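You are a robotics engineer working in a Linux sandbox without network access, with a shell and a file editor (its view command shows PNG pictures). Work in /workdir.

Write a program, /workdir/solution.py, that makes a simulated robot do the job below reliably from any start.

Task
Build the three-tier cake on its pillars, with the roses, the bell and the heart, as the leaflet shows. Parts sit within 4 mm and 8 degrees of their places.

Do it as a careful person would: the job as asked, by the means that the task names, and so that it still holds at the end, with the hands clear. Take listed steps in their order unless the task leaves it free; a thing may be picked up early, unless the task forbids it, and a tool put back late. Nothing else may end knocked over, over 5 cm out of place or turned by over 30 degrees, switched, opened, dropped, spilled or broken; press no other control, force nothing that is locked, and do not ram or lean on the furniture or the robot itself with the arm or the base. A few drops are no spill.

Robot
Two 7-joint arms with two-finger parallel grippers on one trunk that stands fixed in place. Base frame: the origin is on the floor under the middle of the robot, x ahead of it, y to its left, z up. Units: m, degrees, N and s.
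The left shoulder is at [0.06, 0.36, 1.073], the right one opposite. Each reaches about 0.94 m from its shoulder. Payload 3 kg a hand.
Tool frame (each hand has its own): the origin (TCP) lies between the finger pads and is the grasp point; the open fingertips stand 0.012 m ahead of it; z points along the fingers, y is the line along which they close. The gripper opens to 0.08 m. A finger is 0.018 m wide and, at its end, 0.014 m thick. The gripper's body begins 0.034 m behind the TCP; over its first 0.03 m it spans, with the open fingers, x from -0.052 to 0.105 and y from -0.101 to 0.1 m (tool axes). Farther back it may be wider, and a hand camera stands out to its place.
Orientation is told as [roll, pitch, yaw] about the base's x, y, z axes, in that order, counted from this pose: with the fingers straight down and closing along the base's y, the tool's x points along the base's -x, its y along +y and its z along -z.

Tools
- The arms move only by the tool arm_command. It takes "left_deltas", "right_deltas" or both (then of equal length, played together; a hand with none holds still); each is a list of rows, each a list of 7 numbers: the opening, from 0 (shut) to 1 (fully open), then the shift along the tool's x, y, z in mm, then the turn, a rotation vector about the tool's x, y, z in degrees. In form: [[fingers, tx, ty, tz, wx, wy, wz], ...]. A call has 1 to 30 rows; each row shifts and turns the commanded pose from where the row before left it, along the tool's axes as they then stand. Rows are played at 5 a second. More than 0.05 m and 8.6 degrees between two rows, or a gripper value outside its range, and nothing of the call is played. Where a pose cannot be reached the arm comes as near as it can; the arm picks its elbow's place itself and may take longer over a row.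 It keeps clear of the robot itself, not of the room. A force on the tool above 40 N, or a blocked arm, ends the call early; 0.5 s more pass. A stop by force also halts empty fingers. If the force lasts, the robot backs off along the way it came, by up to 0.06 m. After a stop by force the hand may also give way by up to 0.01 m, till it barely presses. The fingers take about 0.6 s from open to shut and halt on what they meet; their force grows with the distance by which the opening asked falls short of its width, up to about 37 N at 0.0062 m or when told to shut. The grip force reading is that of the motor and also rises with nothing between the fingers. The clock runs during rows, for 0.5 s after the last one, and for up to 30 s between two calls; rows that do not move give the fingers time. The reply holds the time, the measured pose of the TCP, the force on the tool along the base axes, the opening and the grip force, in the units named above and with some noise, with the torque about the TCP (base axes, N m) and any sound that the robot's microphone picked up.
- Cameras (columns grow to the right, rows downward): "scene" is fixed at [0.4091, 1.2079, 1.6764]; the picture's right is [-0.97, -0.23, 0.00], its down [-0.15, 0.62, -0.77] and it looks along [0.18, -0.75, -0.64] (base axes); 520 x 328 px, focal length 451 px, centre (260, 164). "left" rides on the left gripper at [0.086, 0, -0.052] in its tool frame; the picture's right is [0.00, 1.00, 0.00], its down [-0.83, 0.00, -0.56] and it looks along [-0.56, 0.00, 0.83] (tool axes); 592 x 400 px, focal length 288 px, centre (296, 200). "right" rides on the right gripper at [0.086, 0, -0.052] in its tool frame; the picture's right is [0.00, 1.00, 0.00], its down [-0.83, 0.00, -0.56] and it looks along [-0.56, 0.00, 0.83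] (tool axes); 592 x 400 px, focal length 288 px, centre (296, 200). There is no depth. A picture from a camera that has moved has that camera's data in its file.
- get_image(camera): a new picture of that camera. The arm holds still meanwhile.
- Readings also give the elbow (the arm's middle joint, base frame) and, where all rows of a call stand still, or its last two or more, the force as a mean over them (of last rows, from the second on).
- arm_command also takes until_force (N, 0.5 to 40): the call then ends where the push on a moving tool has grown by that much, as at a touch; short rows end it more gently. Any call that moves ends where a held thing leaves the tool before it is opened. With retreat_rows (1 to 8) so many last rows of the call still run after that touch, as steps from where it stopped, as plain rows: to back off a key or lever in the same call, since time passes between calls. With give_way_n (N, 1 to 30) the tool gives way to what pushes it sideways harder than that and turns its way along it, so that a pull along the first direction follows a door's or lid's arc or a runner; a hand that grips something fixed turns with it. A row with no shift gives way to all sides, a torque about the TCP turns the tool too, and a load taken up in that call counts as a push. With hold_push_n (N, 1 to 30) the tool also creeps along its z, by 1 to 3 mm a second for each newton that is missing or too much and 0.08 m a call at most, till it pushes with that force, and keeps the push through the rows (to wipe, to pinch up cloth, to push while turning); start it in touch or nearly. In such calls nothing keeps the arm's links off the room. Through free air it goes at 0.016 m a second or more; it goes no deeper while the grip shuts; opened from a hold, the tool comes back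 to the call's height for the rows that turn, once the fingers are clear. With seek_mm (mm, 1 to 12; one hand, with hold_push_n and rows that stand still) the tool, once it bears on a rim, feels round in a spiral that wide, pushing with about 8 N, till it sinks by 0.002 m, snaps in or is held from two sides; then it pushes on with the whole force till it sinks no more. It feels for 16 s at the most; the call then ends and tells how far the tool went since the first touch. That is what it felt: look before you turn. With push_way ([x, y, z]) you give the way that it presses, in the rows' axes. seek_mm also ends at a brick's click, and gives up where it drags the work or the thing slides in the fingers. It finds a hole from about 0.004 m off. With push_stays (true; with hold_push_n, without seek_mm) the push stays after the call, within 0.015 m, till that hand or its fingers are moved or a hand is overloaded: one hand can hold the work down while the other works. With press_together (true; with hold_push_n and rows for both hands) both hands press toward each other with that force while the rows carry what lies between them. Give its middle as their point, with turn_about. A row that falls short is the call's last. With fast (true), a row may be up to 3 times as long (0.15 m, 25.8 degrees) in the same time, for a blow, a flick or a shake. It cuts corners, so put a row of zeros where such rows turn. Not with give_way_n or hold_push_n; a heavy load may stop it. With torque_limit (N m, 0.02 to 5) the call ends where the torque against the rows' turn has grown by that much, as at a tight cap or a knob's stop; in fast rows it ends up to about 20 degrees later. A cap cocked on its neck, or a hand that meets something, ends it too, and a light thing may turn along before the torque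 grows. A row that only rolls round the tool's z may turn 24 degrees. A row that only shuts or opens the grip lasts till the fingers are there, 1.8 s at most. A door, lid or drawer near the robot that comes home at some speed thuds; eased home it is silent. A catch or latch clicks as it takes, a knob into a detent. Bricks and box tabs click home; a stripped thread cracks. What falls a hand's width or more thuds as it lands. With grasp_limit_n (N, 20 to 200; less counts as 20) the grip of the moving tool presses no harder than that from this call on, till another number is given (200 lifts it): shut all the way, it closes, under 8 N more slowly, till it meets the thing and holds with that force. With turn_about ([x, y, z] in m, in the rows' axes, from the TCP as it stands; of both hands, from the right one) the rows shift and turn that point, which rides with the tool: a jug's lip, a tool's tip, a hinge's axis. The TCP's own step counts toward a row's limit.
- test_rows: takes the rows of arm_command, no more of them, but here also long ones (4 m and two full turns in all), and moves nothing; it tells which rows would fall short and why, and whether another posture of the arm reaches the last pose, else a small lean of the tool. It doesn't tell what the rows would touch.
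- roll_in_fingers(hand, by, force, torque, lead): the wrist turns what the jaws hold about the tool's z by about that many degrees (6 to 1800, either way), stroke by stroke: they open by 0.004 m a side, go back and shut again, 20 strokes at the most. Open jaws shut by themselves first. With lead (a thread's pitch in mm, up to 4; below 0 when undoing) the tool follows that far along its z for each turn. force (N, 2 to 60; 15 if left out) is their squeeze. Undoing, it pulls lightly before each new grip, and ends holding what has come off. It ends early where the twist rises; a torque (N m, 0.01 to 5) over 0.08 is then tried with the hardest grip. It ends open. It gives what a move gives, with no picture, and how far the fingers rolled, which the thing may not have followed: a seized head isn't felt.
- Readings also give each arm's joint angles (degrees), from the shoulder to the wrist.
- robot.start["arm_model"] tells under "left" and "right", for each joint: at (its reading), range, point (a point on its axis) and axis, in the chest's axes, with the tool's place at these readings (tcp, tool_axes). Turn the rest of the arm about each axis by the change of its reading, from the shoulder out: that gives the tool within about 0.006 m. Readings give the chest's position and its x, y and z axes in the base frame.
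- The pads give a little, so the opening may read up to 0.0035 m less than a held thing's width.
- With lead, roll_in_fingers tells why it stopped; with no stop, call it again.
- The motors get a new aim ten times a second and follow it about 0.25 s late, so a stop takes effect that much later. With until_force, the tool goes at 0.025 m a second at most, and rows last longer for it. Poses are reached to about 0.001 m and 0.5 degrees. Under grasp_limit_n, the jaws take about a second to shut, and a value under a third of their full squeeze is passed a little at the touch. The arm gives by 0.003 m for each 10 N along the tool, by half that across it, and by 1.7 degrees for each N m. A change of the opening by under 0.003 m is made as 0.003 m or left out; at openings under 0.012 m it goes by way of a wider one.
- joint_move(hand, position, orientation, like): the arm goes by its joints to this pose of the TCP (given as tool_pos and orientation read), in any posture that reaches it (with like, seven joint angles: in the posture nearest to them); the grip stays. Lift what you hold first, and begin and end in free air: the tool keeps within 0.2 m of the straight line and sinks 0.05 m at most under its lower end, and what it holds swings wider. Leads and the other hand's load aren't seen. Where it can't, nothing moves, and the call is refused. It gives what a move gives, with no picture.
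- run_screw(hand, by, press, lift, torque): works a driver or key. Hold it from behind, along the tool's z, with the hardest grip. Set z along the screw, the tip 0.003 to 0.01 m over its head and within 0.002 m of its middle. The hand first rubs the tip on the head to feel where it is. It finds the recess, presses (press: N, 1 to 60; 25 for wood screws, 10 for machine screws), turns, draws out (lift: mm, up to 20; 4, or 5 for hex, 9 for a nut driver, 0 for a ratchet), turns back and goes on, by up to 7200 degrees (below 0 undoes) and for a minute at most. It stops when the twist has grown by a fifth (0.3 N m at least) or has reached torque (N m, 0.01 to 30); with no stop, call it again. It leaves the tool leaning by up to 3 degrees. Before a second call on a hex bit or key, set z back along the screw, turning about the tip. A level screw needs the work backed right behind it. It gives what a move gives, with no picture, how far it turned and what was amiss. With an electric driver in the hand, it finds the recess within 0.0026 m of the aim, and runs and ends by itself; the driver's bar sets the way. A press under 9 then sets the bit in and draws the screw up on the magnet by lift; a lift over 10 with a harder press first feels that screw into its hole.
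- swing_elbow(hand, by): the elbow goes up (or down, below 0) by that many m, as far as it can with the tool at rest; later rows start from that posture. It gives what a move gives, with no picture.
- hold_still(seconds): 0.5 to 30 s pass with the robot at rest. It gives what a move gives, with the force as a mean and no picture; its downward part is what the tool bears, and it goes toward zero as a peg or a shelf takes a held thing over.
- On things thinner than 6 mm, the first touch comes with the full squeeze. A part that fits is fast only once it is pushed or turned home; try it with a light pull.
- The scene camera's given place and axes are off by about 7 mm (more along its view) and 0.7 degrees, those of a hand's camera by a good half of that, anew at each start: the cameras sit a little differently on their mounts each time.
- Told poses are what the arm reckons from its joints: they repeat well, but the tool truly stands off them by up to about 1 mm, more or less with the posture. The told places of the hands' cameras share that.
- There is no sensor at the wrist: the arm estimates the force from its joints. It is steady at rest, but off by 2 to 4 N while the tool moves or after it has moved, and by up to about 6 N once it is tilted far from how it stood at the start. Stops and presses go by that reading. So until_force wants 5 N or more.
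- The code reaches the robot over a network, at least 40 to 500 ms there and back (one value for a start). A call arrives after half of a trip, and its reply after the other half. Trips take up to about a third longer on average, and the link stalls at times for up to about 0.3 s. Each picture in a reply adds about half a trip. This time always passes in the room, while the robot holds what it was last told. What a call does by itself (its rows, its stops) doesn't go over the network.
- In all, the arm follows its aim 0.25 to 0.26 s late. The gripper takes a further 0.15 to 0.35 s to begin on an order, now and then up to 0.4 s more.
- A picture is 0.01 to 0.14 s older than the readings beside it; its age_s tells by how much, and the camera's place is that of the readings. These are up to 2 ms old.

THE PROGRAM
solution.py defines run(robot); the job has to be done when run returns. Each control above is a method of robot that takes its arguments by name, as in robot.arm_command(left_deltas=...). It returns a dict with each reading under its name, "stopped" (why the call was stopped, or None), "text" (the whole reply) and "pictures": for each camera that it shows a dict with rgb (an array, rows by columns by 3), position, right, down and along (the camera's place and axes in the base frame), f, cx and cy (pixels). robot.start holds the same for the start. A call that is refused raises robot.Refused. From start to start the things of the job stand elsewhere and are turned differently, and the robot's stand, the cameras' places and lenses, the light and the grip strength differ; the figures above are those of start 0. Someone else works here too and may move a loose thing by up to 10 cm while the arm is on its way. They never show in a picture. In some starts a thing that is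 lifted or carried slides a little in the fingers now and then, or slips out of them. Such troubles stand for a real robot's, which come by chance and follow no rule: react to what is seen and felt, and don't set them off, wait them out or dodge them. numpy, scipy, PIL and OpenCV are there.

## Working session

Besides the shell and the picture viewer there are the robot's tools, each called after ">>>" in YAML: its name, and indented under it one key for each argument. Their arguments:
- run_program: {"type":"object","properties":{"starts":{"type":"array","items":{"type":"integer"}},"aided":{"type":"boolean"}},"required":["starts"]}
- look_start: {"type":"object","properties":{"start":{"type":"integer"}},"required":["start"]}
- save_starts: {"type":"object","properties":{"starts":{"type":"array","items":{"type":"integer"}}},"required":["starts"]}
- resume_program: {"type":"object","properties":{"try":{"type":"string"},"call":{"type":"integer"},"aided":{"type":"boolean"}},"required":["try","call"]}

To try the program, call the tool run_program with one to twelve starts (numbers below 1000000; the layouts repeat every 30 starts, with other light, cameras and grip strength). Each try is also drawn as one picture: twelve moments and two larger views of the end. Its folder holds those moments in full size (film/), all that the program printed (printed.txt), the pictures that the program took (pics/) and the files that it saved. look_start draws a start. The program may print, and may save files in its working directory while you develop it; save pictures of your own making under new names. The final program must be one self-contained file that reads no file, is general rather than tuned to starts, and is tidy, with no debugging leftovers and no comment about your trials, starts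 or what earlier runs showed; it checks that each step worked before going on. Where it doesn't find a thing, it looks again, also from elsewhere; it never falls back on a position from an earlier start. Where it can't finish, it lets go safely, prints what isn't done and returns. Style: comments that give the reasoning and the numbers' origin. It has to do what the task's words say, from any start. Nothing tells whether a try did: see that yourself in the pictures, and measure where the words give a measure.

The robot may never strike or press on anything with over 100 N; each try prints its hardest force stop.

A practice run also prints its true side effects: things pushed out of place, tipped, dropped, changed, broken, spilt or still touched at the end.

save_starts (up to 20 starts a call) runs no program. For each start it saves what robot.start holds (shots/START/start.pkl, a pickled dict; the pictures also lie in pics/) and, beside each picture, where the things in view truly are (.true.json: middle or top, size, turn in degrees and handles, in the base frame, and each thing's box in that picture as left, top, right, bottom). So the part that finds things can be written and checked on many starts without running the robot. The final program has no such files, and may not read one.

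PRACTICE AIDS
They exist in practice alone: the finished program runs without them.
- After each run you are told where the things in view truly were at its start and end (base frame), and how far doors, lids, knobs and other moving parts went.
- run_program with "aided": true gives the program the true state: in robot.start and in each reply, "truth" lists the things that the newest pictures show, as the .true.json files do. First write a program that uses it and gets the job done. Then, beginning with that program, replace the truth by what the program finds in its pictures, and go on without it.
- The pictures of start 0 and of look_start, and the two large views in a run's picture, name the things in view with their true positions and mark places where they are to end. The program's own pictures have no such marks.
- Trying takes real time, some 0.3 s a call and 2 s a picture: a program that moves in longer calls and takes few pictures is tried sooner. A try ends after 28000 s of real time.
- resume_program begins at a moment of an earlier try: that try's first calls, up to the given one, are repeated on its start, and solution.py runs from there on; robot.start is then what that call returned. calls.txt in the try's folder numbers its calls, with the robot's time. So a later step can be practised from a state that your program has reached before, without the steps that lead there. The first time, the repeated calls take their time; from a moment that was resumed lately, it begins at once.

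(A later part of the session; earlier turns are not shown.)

>>> run_program:
  starts: [0,1,3,7]
  aided: true

```text
start 0: the program ran to its end; ended at 972 s after 480 calls; force stops 0; side effects: none; picture: runs/046_start0/film.png
truly, at the start (base frame, m): bottom cake tier middle [0.716, 0.183, 0.773], turned -87.0 degrees; middle cake tier middle [0.647, 0.536, 0.794], turned -89.0 degrees; top cake tier middle [0.783, 0.438, 0.792], turned -89.0 degrees; large sugar rose middle [0.603, -0.013, 0.766], turned -89.0 degrees; small sugar rose middle [0.66, -0.011, 0.764], turned -89.0 degrees; short pillar middle [0.776, -0.008, 0.78], turned -89.0 degrees; long pillar middle [0.836, -0.007, 0.789], turned -89.0 degrees; large sugar rose middle [0.604, -0.075, 0.766], turned -89.0 degrees; small sugar rose middle [0.661, -0.073, 0.764], turned -89.0 degrees; short pillar middle [0.777, -0.07, 0.78], turned -89.0 degrees; long pillar middle [0.837, -0.069, 0.789], turned -89.0 degrees; large sugar rose middle [0.605, -0.137, 0.766], turned -89.0 degrees; small sugar rose middle [0.662, -0.135, 0.764], turned -89.0 degrees; short pillar middle [0.778, -0.132, 0.78], turned -89.0 degrees; long pillar middle [0.838, -0.131, 0.789], turned -89.0 degrees; large sugar rose middle [0.607, -0.199, 0.766], turned -89.0 degrees
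truly, at the end (base frame, m): bottom cake tier middle [0.716, 0.183, 0.773], turned -87.0 degrees; middle cake tier middle [0.647, 0.536, 0.794], turned -89.0 degrees; top cake tier middle [0.783, 0.438, 0.792], turned -89.0 degrees; large sugar rose middle [0.575, 0.135, 0.761], turned 90.0 degrees; small sugar rose middle [0.548, 0.016, 0.764], turned -89.0 degrees; short pillar middle [0.665, 0.019, 0.78], turned -89.0 degrees; long pillar middle [0.749, 0.221, 0.802], turned -69.0 degrees; large sugar rose middle [0.711, 0.255, 0.806], turned 33.0 degrees; small sugar rose middle [0.55, -0.045, 0.764], turned -89.0 degrees; short pillar middle [0.666, -0.043, 0.78], turned -88.0 degrees; long pillar middle [0.723, -0.042, 0.789], turned -88.0 degrees; large sugar rose middle [0.72, 0.112, 0.806], turned -86.0 degrees; small sugar rose middle [0.551, -0.107, 0.764], turned -89.0 degrees; short pillar middle [0.668, -0.105, 0.78], turned -89.0 degrees; long pillar middle [0.678, 0.217, 0.802], turned -86.0 degrees; large sugar rose middle [0.644, 0.179, 0.806], turned -87.0 degrees
It is looked for: DROP bell.
  0.40 z0.820 t113
  pick w0.0226/0.026 True [-0.9  0.  -0.4]
It is looked for: DROP large rose.
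  0.56 z0.750 t172
  pick w0.0041/0.005 False [-0.1  0.  -1. ]
  0.55 z0.750 t175
  168 ['pinch', 'pick_up'] large rose stopped in row 1 (left hand): the held thing left the tool; the comman [ 0.  1. -2.]
  pick w0.0041/0.005 False [-0.1 -0.  -1. ]
  0.55 z0.750 t172
  pick w0.0041/0.005 False [-0.1  0.  -1. ]
  0.55 z0.750 t172
  pick w0.0044/0.005 False [-0.1 -0.  -1. ]
FAILED the large rose could not be turned the right way
It is looked for: DROP large rose.
  0.56 z0.753 t177
  pick w0.0292/0.03 False [-0. -0. -1.]
  0.57 z0.760 t98
  pick w0.0292/0.03 True [-1.  -0.  -0.1]
  375 ['set_part', '_set'] long pillar stopped in row 7 (left hand): the held thing left the tool; the comman [-1.  1. -1.]
The long pillar has slipped at the lift and is taken again.
It is looked for: DROP long pillar.
  0.44 z0.749 t90
FAILED the fingers can not get at the long pillar where it lies
Stopped: pillar missing. Not done: the middle tier, the small roses, the short pillars, the top tier, the heart
calls 480

start 1: the program ran to its end; ended at 972 s after 540 calls; force stops 0; side effects: tc long0 on the floor; picture: runs/046_start1/film.png
truly, at the start (base frame, m): bottom cake tier middle [0.738, 0.193, 0.773], turned -99.0 degrees; middle cake tier middle [0.708, 0.578, 0.794], turned -79.0 degrees; top cake tier middle [0.859, 0.504, 0.792], turned -79.0 degrees; large sugar rose middle [0.588, -0.058, 0.766], turned -81.0 degrees; small sugar rose middle [0.644, -0.048, 0.764], turned -81.0 degrees; short pillar middle [0.759, -0.03, 0.78], turned -81.0 degrees; long pillar middle [0.818, -0.021, 0.789], turned -81.0 degrees; large sugar rose middle [0.597, -0.119, 0.766], turned -81.0 degrees; small sugar rose middle [0.654, -0.109, 0.764], turned -81.0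 degrees; short pillar middle [0.768, -0.091, 0.78], turned -81.0 degrees; long pillar middle [0.828, -0.082, 0.789], turned -81.0 degrees; large sugar rose middle [0.607, -0.18, 0.766], turned -81.0 degrees; small sugar rose middle [0.663, -0.171, 0.764], turned -81.0 degrees; short pillar middle [0.778, -0.153, 0.78], turned -81.0 degrees; long pillar middle [0.837, -0.143, 0.789], turned -81.0 degrees; large sugar rose middle [0.617, -0.241, 0.766], turned -81.0 degrees
truly, at the end (base frame, m): bottom cake tier middle [0.738, 0.193, 0.773], turned -99.0 degrees; middle cake tier middle [0.708, 0.578, 0.794], turned -79.0 degrees; top cake tier middle [0.859, 0.504, 0.792], turned -79.0 degrees; large sugar rose middle [0.809, 0.182, 0.806], turned -99.0 degrees; small sugar rose middle [0.511, -0.032, 0.764], turned -81.0 degrees; short pillar middle [0.625, -0.013, 0.78], turned -81.0 degrees; long pillar middle [0.362, 0.301, 0.01], turned -89.0 degrees; large sugar rose middle [0.75, 0.265, 0.806], turned -99.0 degrees; small sugar rose middle [0.52, -0.092, 0.764], turned -81.0 degrees; short pillar middle [0.635, -0.074, 0.78], turned -81.0 degrees; long pillar middle [0.768, 0.152, 0.802], turned -98.0 degrees; large sugar rose middle [0.726, 0.123, 0.806], turned -99.0 degrees; small sugar rose middle [0.53, -0.153, 0.764], turned -81.0 degrees; short pillar middle [0.646, -0.135, 0.78], turned -81.0 degrees; long pillar middle [0.736, 0.246, 0.817], turned -115.0 degrees; large sugar rose middle [0.666, 0.205, 0.806], turned -99.0 degrees
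It is looked for: DROP bell.
It is looked for: the bell is not in its slot.
It is looked for: the bell is not in its slot.
  0.44 z0.748 t118
FAILED the fingers can not get at the bell where it lies
It is looked for: DROP long pillar.
  0.48 z0.821 t87
  pick w0.0187/0.0196 True [1.  0.3 0. ]
FAILED the left arm did not swing to [ 0.52  -0.028  1.018]
It is looked for: DROP long pillar.
It is looked for: the long pillar is not in its slot.
  0.40 z0.751 t92
FAILED the fingers can not get at the long pillar where it lies
Stopped: pillar missing. Not done: the middle tier, the small roses, the short pillars, the top tier, the heart
calls 540

start 3: the program ran to its end; ended at 1787 s after 957 calls; force stops 0; side effects: none; picture: runs/046_start3/film.png
truly, at the start (base frame, m): bottom cake tier middle [0.759, 0.196, 0.773], turned -88.0 degrees; middle cake tier middle [0.686, 0.544, 0.794], turned -88.0 degrees; top cake tier middle [0.824, 0.448, 0.792], turned -88.0 degrees; large sugar rose middle [0.62, 0.009, 0.766], turned -94.0 degrees; small sugar rose middle [0.677, 0.005, 0.764], turned -94.0 degrees; short pillar middle [0.793, -0.004, 0.78], turned -94.0 degrees; long pillar middle [0.853, -0.008, 0.789], turned -94.0 degrees; large sugar rose middle [0.615, -0.053, 0.766], turned -94.0 degrees; small sugar rose middle [0.672, -0.057, 0.764], turned -94.0 degrees; short pillar middle [0.788, -0.066, 0.78], turned -94.0 degrees; long pillar middle [0.848, -0.07, 0.789], turned -94.0 degrees; large sugar rose middle [0.611, -0.115, 0.766], turned -94.0 degrees; small sugar rose middle [0.668, -0.119, 0.764], turned -94.0 degrees; short pillar middle [0.784, -0.127, 0.78], turned -94.0 degrees; long pillar middle [0.843, -0.132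, 0.789], turned -94.0 degrees; large sugar rose middle [0.606, -0.177, 0.766], turned -94.0 degrees
truly, at the end (base frame, m): bottom cake tier middle [0.759, 0.196, 0.773], turned -88.0 degrees; middle cake tier middle [0.759, 0.195, 0.868], turned -88.0 degrees; top cake tier middle [0.761, 0.196, 0.949], turned -87.0 degrees; large sugar rose middle [0.831, 0.199, 0.806], turned -88.0 degrees; large sugar rose middle [0.757, 0.268, 0.806], turned -88.0 degrees; small sugar rose middle [0.757, 0.242, 0.893], turned -88.0 degrees; short pillar middle [0.735, 0.217, 0.895], turned -89.0 degrees; large sugar rose middle [0.761, 0.124, 0.806], turned -88.0 degrees; long pillar middle [0.722, 0.231, 0.802], turned -88.0 degrees; large sugar rose middle [0.592, 0.134, 0.761], turned 51.0 degrees; small sugar rose middle [0.712, 0.193, 0.893], turned -88.0 degrees; heart topper middle [0.761, 0.196, 0.982], turned 92.0 degrees; tier tray middle [0.578, 0.409, 0.754], turned -138.0 degrees; decoration board middle [0.611, -0.052, 0.75], turned -94.0 degrees
It is looked for: DROP bell.
  0.42 z0.821 t120
  pick w0.0246/0.026 True [-0.9  0.  -0.5]
It is looked for: DROP large rose.
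  0.55 z0.752 t177
  pick w0.0043/0.005 False [-0.1 -0.  -1. ]
  0.56 z0.754 t178
  pick w0.0042/0.005 False [ 0. -0. -1.]
  0.56 z0.753 t179
  pick w0.0049/0.03 False [ 0. -0. -1.]
  0.56 z0.754 t176
  pick w0.0293/0.03 False [-0.1  0.  -1. ]
FAILED the large rose could not be turned the right way
It is looked for: DROP long pillar.
  0.48 z0.763 t93
  pick w0.0087/0.01 False [-1.  -0.  -0.1]
  0.57 z0.751 t90
It is looked for: the long pillar was not taken up.
  0.57 z0.752 t89
It is looked for: the long pillar was not taken up.
  0.56 z0.752 t89
It is looked for: the long pillar was not taken up.
  0.57 z0.752 t89
  pick w0.0187/0.0196 True [ 1. -0.  0.]
It is looked for: DROP small rose.
  0.57 z0.912 t74
  pick w0.0218/0.022 True [-1.  -0.   0.3]
It is looked for: DROP heart.
  0.58 z0.762 t106
  pick w0.0043/0.005 False [ 0.9  0.2 -0.3]
  0.59 z0.745 t97
  pick w0.0038/0.005 False [ 1.   0.  -0.1]
  0.58 z0.745 t95
  pick w0.038/0.0396 True [-0.9 -0.3 -0.3]
The cake is built.
calls 957

start 7: the program ran to its end; ended at 960 s after 521 calls; force stops 0; side effects: none; picture: runs/046_start7/film.png
truly, at the start (base frame, m): bottom cake tier middle [0.727, 0.2, 0.773], turned -99.0 degrees; middle cake tier middle [0.659, 0.594, 0.794], turned -88.0 degrees; top cake tier middle [0.798, 0.5, 0.792], turned -88.0 degrees; large sugar rose middle [0.579, -0.039, 0.766], turned -86.0 degrees; small sugar rose middle [0.636, -0.035, 0.764], turned -86.0 degrees; short pillar middle [0.752, -0.027, 0.78], turned -86.0 degrees; long pillar middle [0.812, -0.023, 0.789], turned -86.0 degrees; large sugar rose middle [0.583, -0.101, 0.766], turned -86.0 degrees; small sugar rose middle [0.64, -0.097, 0.764], turned -86.0 degrees; short pillar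 middle [0.756, -0.089, 0.78], turned -86.0 degrees; long pillar middle [0.816, -0.085, 0.789], turned -86.0 degrees; large sugar rose middle [0.587, -0.163, 0.766], turned -86.0 degrees; small sugar rose middle [0.645, -0.159, 0.764], turned -86.0 degrees; short pillar middle [0.76, -0.151, 0.78], turned -86.0 degrees; long pillar middle [0.82, -0.147, 0.789], turned -86.0 degrees; large sugar rose middle [0.592, -0.225, 0.766], turned -86.0 degrees
truly, at the end (base frame, m): bottom cake tier middle [0.727, 0.2, 0.773], turned -99.0 degrees; middle cake tier middle [0.659, 0.594, 0.794], turned -88.0 degrees; top cake tier middle [0.798, 0.5, 0.792], turned -88.0 degrees; large sugar rose middle [0.799, 0.189, 0.806], turned -98.0 degrees; small sugar rose middle [0.513, -0.011, 0.764], turned -108.0 degrees; short pillar middle [0.629, -0.003, 0.78], turned -86.0 degrees; long pillar middle [0.901, 0.224, 0.75], turned -170.0 degrees; large sugar rose middle [0.738, 0.271, 0.806], turned -100.0 degrees; small sugar rose middle [0.518, -0.074, 0.764], turned -85.0 degrees; short pillar middle [0.634, -0.065, 0.78], turned -86.0 degrees; long pillar middle [0.758, 0.159, 0.802], turned -103.0 degrees; large sugar rose middle [0.716, 0.129, 0.806], turned -99.0 degrees; small sugar rose middle [0.522, -0.136, 0.764], turned -86.0 degrees; short pillar middle [0.638, -0.127, 0.78], turned -86.0 degrees; long pillar middle [0.698, 0.241, 0.802], turned -97.0 degrees; large sugar rose middle [0.656, 0.211, 0.806], turned -99.0 degrees
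It is looked for: DROP bell.
  0.53 z0.774 t119
It is looked for: the bell was not taken up.
  0.53 z0.772 t101
  pick w0.0038/0.005 False [-1.   0.  -0.2]
  0.54 z0.752 t104
  pick w0.0241/0.026 True [ 1.   0.  -0.2]
It is looked for: the bell has slipped out.
  0.53 z0.772 t102
  pick w0.0259/0.026 False [ 0.8 -0.5 -0.2]
  0.55 z0.752 t107
  pick w0.0241/0.026 True [ 1.   0.  -0.1]
It is looked for: DROP long pillar.
  0.58 z0.750 t92
FAILED the fingers can not get at the long pillar where it lies
It is looked for: DROP long pillar.
It is looked for: DROP long pillar.
  0.56 z0.771 t92
  pick w0.0091/0.01 False [-0.7 -0.7 -0. ]
  0.57 z0.753 t89
  pick w0.0185/0.0196 True [ 1.   0.  -0.2]
  498 ['set_part', '_set'] long pillar stopped in row 7 (left hand): the held thing left the tool; the comman [1. 2. 2.]
The long pillar has slipped at the lift and is taken again.
Stopped: pillar missing. Not done: the middle tier, the small roses, the short pillars, the top tier, the heart
calls 521
```

```bash
cd /workdir && wc -l src/*.py && cat src/a_base.py
```

```text
  202 src/a_base.py
  339 src/b_see.py
  299 src/c_move.py
  757 src/d_job.py
   32 src/x_drop.py
   44 src/x_fall.py
   71 src/x_hand.py
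   48 src/x_pivot.py
   62 src/z_dev.py
 1854 total
"""Builds the three-tier pillar cake in the order of the leaflet.

The left hand sets all small parts and its camera does all measuring. A tier is too soft to be
squeezed, so both hands carry it on their open fingers. The foam with the parts and the tray with
the tiers stand partly out of reach: they are drawn nearer first and put back at the end.

Lengths are in m and angles in degrees. The sizes are those of the kit's parts; where the things
stand is found in the pictures.
"""
from collections import namedtuple
from contextlib import suppress
from itertools import combinations, product

import cv2
import numpy as np
from scipy.ndimage import map_coordinates
from scipy.optimize import least_squares
from scipy.spatial.transform import Rotation

UP = np.array([0.0, 0.0, 1.0])

# ---- The robot, from its description ----
FINGERS_DOWN = np.diag([-1.0, 1.0, -1.0])    # the tool's axes at orientation [0, 0, 0]
CAMERA_AT = np.array([0.086, 0.0, -0.052])   # a hand's camera, in the tool's frame
FULL_OPENING = 0.08
SHOULDER = {'left': np.array([0.06, 0.36]), 'right': np.array([0.06, -0.36])}
UPRIGHT_REACH = 0.775                        # from a shoulder with the fingers down, 25 mm to spare
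LEANING_REACH = 0.86                         # with the fingers leaning outward by 18 degrees
WRIST = 0.21                                 # behind the TCP
# A hand's body as boxes, each from and to in the tool's x, y and z: the palm, the block on its back,
# the camera with its stalk, and the wrist.
HAND_BOXES = [((-0.021, 0.021), (-0.101, 0.101), (-0.06, -0.034)), ((-0.052, -0.02), (-0.02, 0.02), (-0.08, -0.038)),
              ((0.02, 0.105), (-0.02, 0.02), (-0.075, -0.04)), ((-0.045, 0.045), (-0.045, 0.045), (-0.2, -0.11))]
LEFT_PARK = np.array([0.48, 0.3, 1.1])
RIGHT_PARK = np.array([0.35, -0.45, 1.1])    # out of the left hand's way
RIGHT_READY = np.array([0.4, -0.1, 1.05])    # in free air before the table
HANDOVER = np.array([0.52, -0.03, 1.05])     # in free air, where both arms reach with ease
OVERHANG_MARGIN = 0.06                       # a slab's middle stays this far behind the table's edge

# ---- The kit ----
SMALL, LARGE, PINK, YELLOW = range(4)        # marks in a picture: 6 mm hole, 11 mm hole, roses


def hole_pattern(pillar, rose, colour, middle):
    """Rows of (x, y, mark) on a tier's top: the holes, far ones first, and the roses in them."""
    holes = [(x * pillar, y * pillar, LARGE) for x in (1, -1) for y in (1, -1)]
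    holes += [(x * rose, y * rose, SMALL) for x, y in ((1, 0), (0, 1), (0, -1), (-1, 0))]
    return np.array(holes + [(*hole[:2], colour) for hole in holes[4:]] + [(0, 0, SMALL)] * middle)


BOTTOM_HOLES = hole_pattern(0.036, 0.072, PINK, True)
MIDDLE_HOLES = hole_pattern(0.0235, 0.0475, YELLOW, False)
BOTTOM_HEIGHT = 0.0665                       # from the table to the icing on top
BOTTOM_RADIUS = 0.097
BOARD_HEIGHT = 0.006
BOARD_RADIUS = 0.12                          # the board under the bottom tier

# An upper tier: its height from feet to top, its plate's radius, where it stands on the tray, how
# far its feet stand over the tier below, and the room between its plate and the roses down there.
# Then, for the left and the right hand: their pitch and how far their pads go in under the rim at
# the riser, which stops the fingertips, and their pitch while carrying.
Tier = namedtuple('Tier', 'name height plate on_tray storey room pitch inside carrying')
MIDDLE = Tier('middle tier', 0.0525, 0.078, (-0.0532, 0.0408), 0.0352, 0.0208, (40, 40), (0.005, 0.005), 40)
TOP = Tier('top tier', 0.0485, 0.053, (0.0815, -0.0595), 0.0305, 0.0195, (41, 47), (0.003, 0.004), 26)
FEET = 0.007                                 # sockets under a plate, which take the pillars' pegs
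PLATE = 0.003                                # its thickness
LEDGE = 0.016                                # by which it is wider than its cake
PEG = 0.0062
RISER = 0.028                                # a tier's feet over the table while it is on the tray
TRAY_HALF = np.array([0.1496, 0.1345])
TRAY_RIM = 0.012

FOAM_HALF = np.array([0.15, 0.12])
FOAM_HEIGHT = 0.02
FOAM_DEPTH = 0.016                           # of a stem in the foam
COLUMNS = (0.093, 0.031, -0.031, -0.093)

# A small part: its places in the foam, the hole that it takes, its width in the fingers, and,
# measured up from its tip, where it is gripped, where its top is and how deep it goes into a tier.
Part = namedtuple('Part', 'name slots hole width grip top depth')
LARGE_ROSE = Part('large rose', [(-0.116, y) for y in COLUMNS], SMALL, 0.030, 0.035, 0.043, 0.0225)
SMALL_ROSE = Part('small rose', [(-0.0587, y) for y in COLUMNS], SMALL, 0.022, 0.034, 0.040, 0.022)
BELL = Part('bell', [(-0.0007, 0.062)], SMALL, 0.0213, 0.0415, 0.049, 0.0225)
HEART = Part('heart', [(-0.0007, -0.062)], SMALL, 0.006, 0.054, 0.073, 0.022)
SHORT_PILLAR = Part('short pillar', [(0.0572, y) for y in COLUMNS], LARGE, 0.017, 0.058, 0.072, 0.036)
LONG_PILLAR = Part('long pillar', [(0.1173, y) for y in COLUMNS], LARGE, 0.020, 0.074, 0.091, 0.0505)
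PARTS = (LARGE_ROSE, SMALL_ROSE, BELL, HEART, SHORT_PILLAR, LONG_PILLAR)
SLOTS = np.array([(*slot, part.hole) for part in PARTS for slot in part.slots])
# Each slot shows either as a hole or, in the roses' rows, as a rose.
FOAM_MARKS = np.vstack([SLOTS, [(*slot, PINK) for slot in LARGE_ROSE.slots],
                        [(*slot, YELLOW) for slot in SMALL_ROSE.slots]])
ROSE_MIDDLE = {PINK: 0.0335, YELLOW: 0.031}  # the middle of a rose's head over its tip
# Half the outline of a stem's pointed end, as (height, radius), for each size of hole.
TIP_OUTLINE = {SMALL: [(-0.0005, 0.0006), (0.0023, 0.0025), (0.009, 0.0025)],
               LARGE: [(-0.0025, 0.001), (0.0035, 0.0048), (0.013, 0.005)]}
# Half a whole part's outline, likewise: three places on the stem and three on the head. A part that
# lies is taken up by the middle of its head.
THIN = [(0.005, 0.0025), (0.011, 0.0025), (0.017, 0.0025)]
OUTLINE = {
    LARGE_ROSE.name: np.array(THIN + [(0.029, 0.0125), (0.034, 0.015), (0.039, 0.015)]),
    SMALL_ROSE.name: np.array(THIN + [(0.028, 0.0095), (0.032, 0.011), (0.036, 0.011)]),
    BELL.name: np.array(THIN + [(0.0245, 0.013), (0.031, 0.0105), (0.038, 0.009)]),
    HEART.name: np.array(THIN + [(0.05, 0.014), (0.058, 0.019), (0.064, 0.0198)]),
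    SHORT_PILLAR.name: np.array([(0.007, 0.005), (0.018, 0.005), (0.029, 0.005),
                                 (0.039, 0.0083), (0.051, 0.008), (0.063, 0.0083)]),
    LONG_PILLAR.name: np.array([(0.007, 0.005), (0.025, 0.005), (0.043, 0.005),
                                (0.054, 0.0098), (0.068, 0.0095), (0.082, 0.0098)])}
COLOUR = {LARGE_ROSE.name: PINK, SMALL_ROSE.name: YELLOW, HEART.name: YELLOW}
HOVER = 0.035                                # a tip this high hides no hole, even if it has slid down


class Trouble(Exception):
    """A step did not work."""


class Slipped(Trouble):
    """A part has left the fingers."""


# ---------------------------------------------------------------- geometry

def spin(axis, angle):
    return Rotation.from_euler(axis, angle, degrees=True).as_matrix()


def heading(angle):
    return spin('z', angle)[:, 0]


def upright(yaw, lean=0.0):
    """Tool axes with the fingers down, leaning forward (away from the camera) by `lean`."""
    return spin('z', yaw) @ FINGERS_DOWN @ spin('y', -lean)


def slanted(towards, pitch):
    """Tool axes with the camera on top and the fingers pointing `pitch` below level."""
    return upright(towards + 180, pitch - 90)


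def wrapped(angle, period=360.0):
    return (angle + period / 2) % period - period / 2


def yaw_of(axes):
    """A hand's turn about the vertical, within the wrist's range of about -210 to 150."""
    return wrapped(np.degrees(np.arctan2(-axes[0, 1], axes[1, 1])) + 30) - 30


def flat(vector):
    """A vector's level length."""
    return float(np.hypot(vector[0], vector[1]))


def unit(vectors):
    return vectors / (np.linalg.norm(vectors, axis=-1, keepdims=True) + 1e-12)


def frame(first, second):
    """Axes whose x is `first` and whose y leans toward `second`."""
    third = unit(np.cross(first, second))
    return np.array([first, np.cross(third, first), third]).T


def at_height(point, z):
    return np.array([point[0], point[1], z])


class Place:
    """A level frame; calling it turns an offset in that frame into a point in the base frame."""

    def __init__(self, at, yaw):
        self.at, self.yaw = np.array(at, float), float(yaw)

    def __call__(self, x=0.0, y=0.0, z=0.0):
        return self.at + spin('z', self.yaw) @ [x, y, z]

    def points(self, offsets):
        return self.at + np.asarray(offsets)[:, :2] @ spin('z', self.yaw)[:, :2].T

    def local(self, point):
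        return (point - self.at) @ spin('z', self.yaw)

    def raised(self, by):
        return Place(self.at + by * UP, self.yaw)

    def towards(self, other, share):
        return Place(self.at + share * (other.at - self.at), self.yaw + share * (other.yaw - self.yaw))

    def gap(self, half, points):
        """The level distance from a rectangle of these half sizes, lying here, to the points."""
        return np.linalg.norm(np.maximum(np.abs(self.local(points)[..., :2]) - half, 0), axis=-1)


# Something that stands in the way: the middle of its top, and a rectangle widened by a radius.
Block = namedtuple('Block', 'top half radius')


def relief(blocks, points, margin=0.0):
    """The height of the highest block that is under each point, or within `margin` of that."""
    return np.max([top.at[2] * (top.gap(half, points) <= radius + margin) for top, half, radius in blocks], 0)
```

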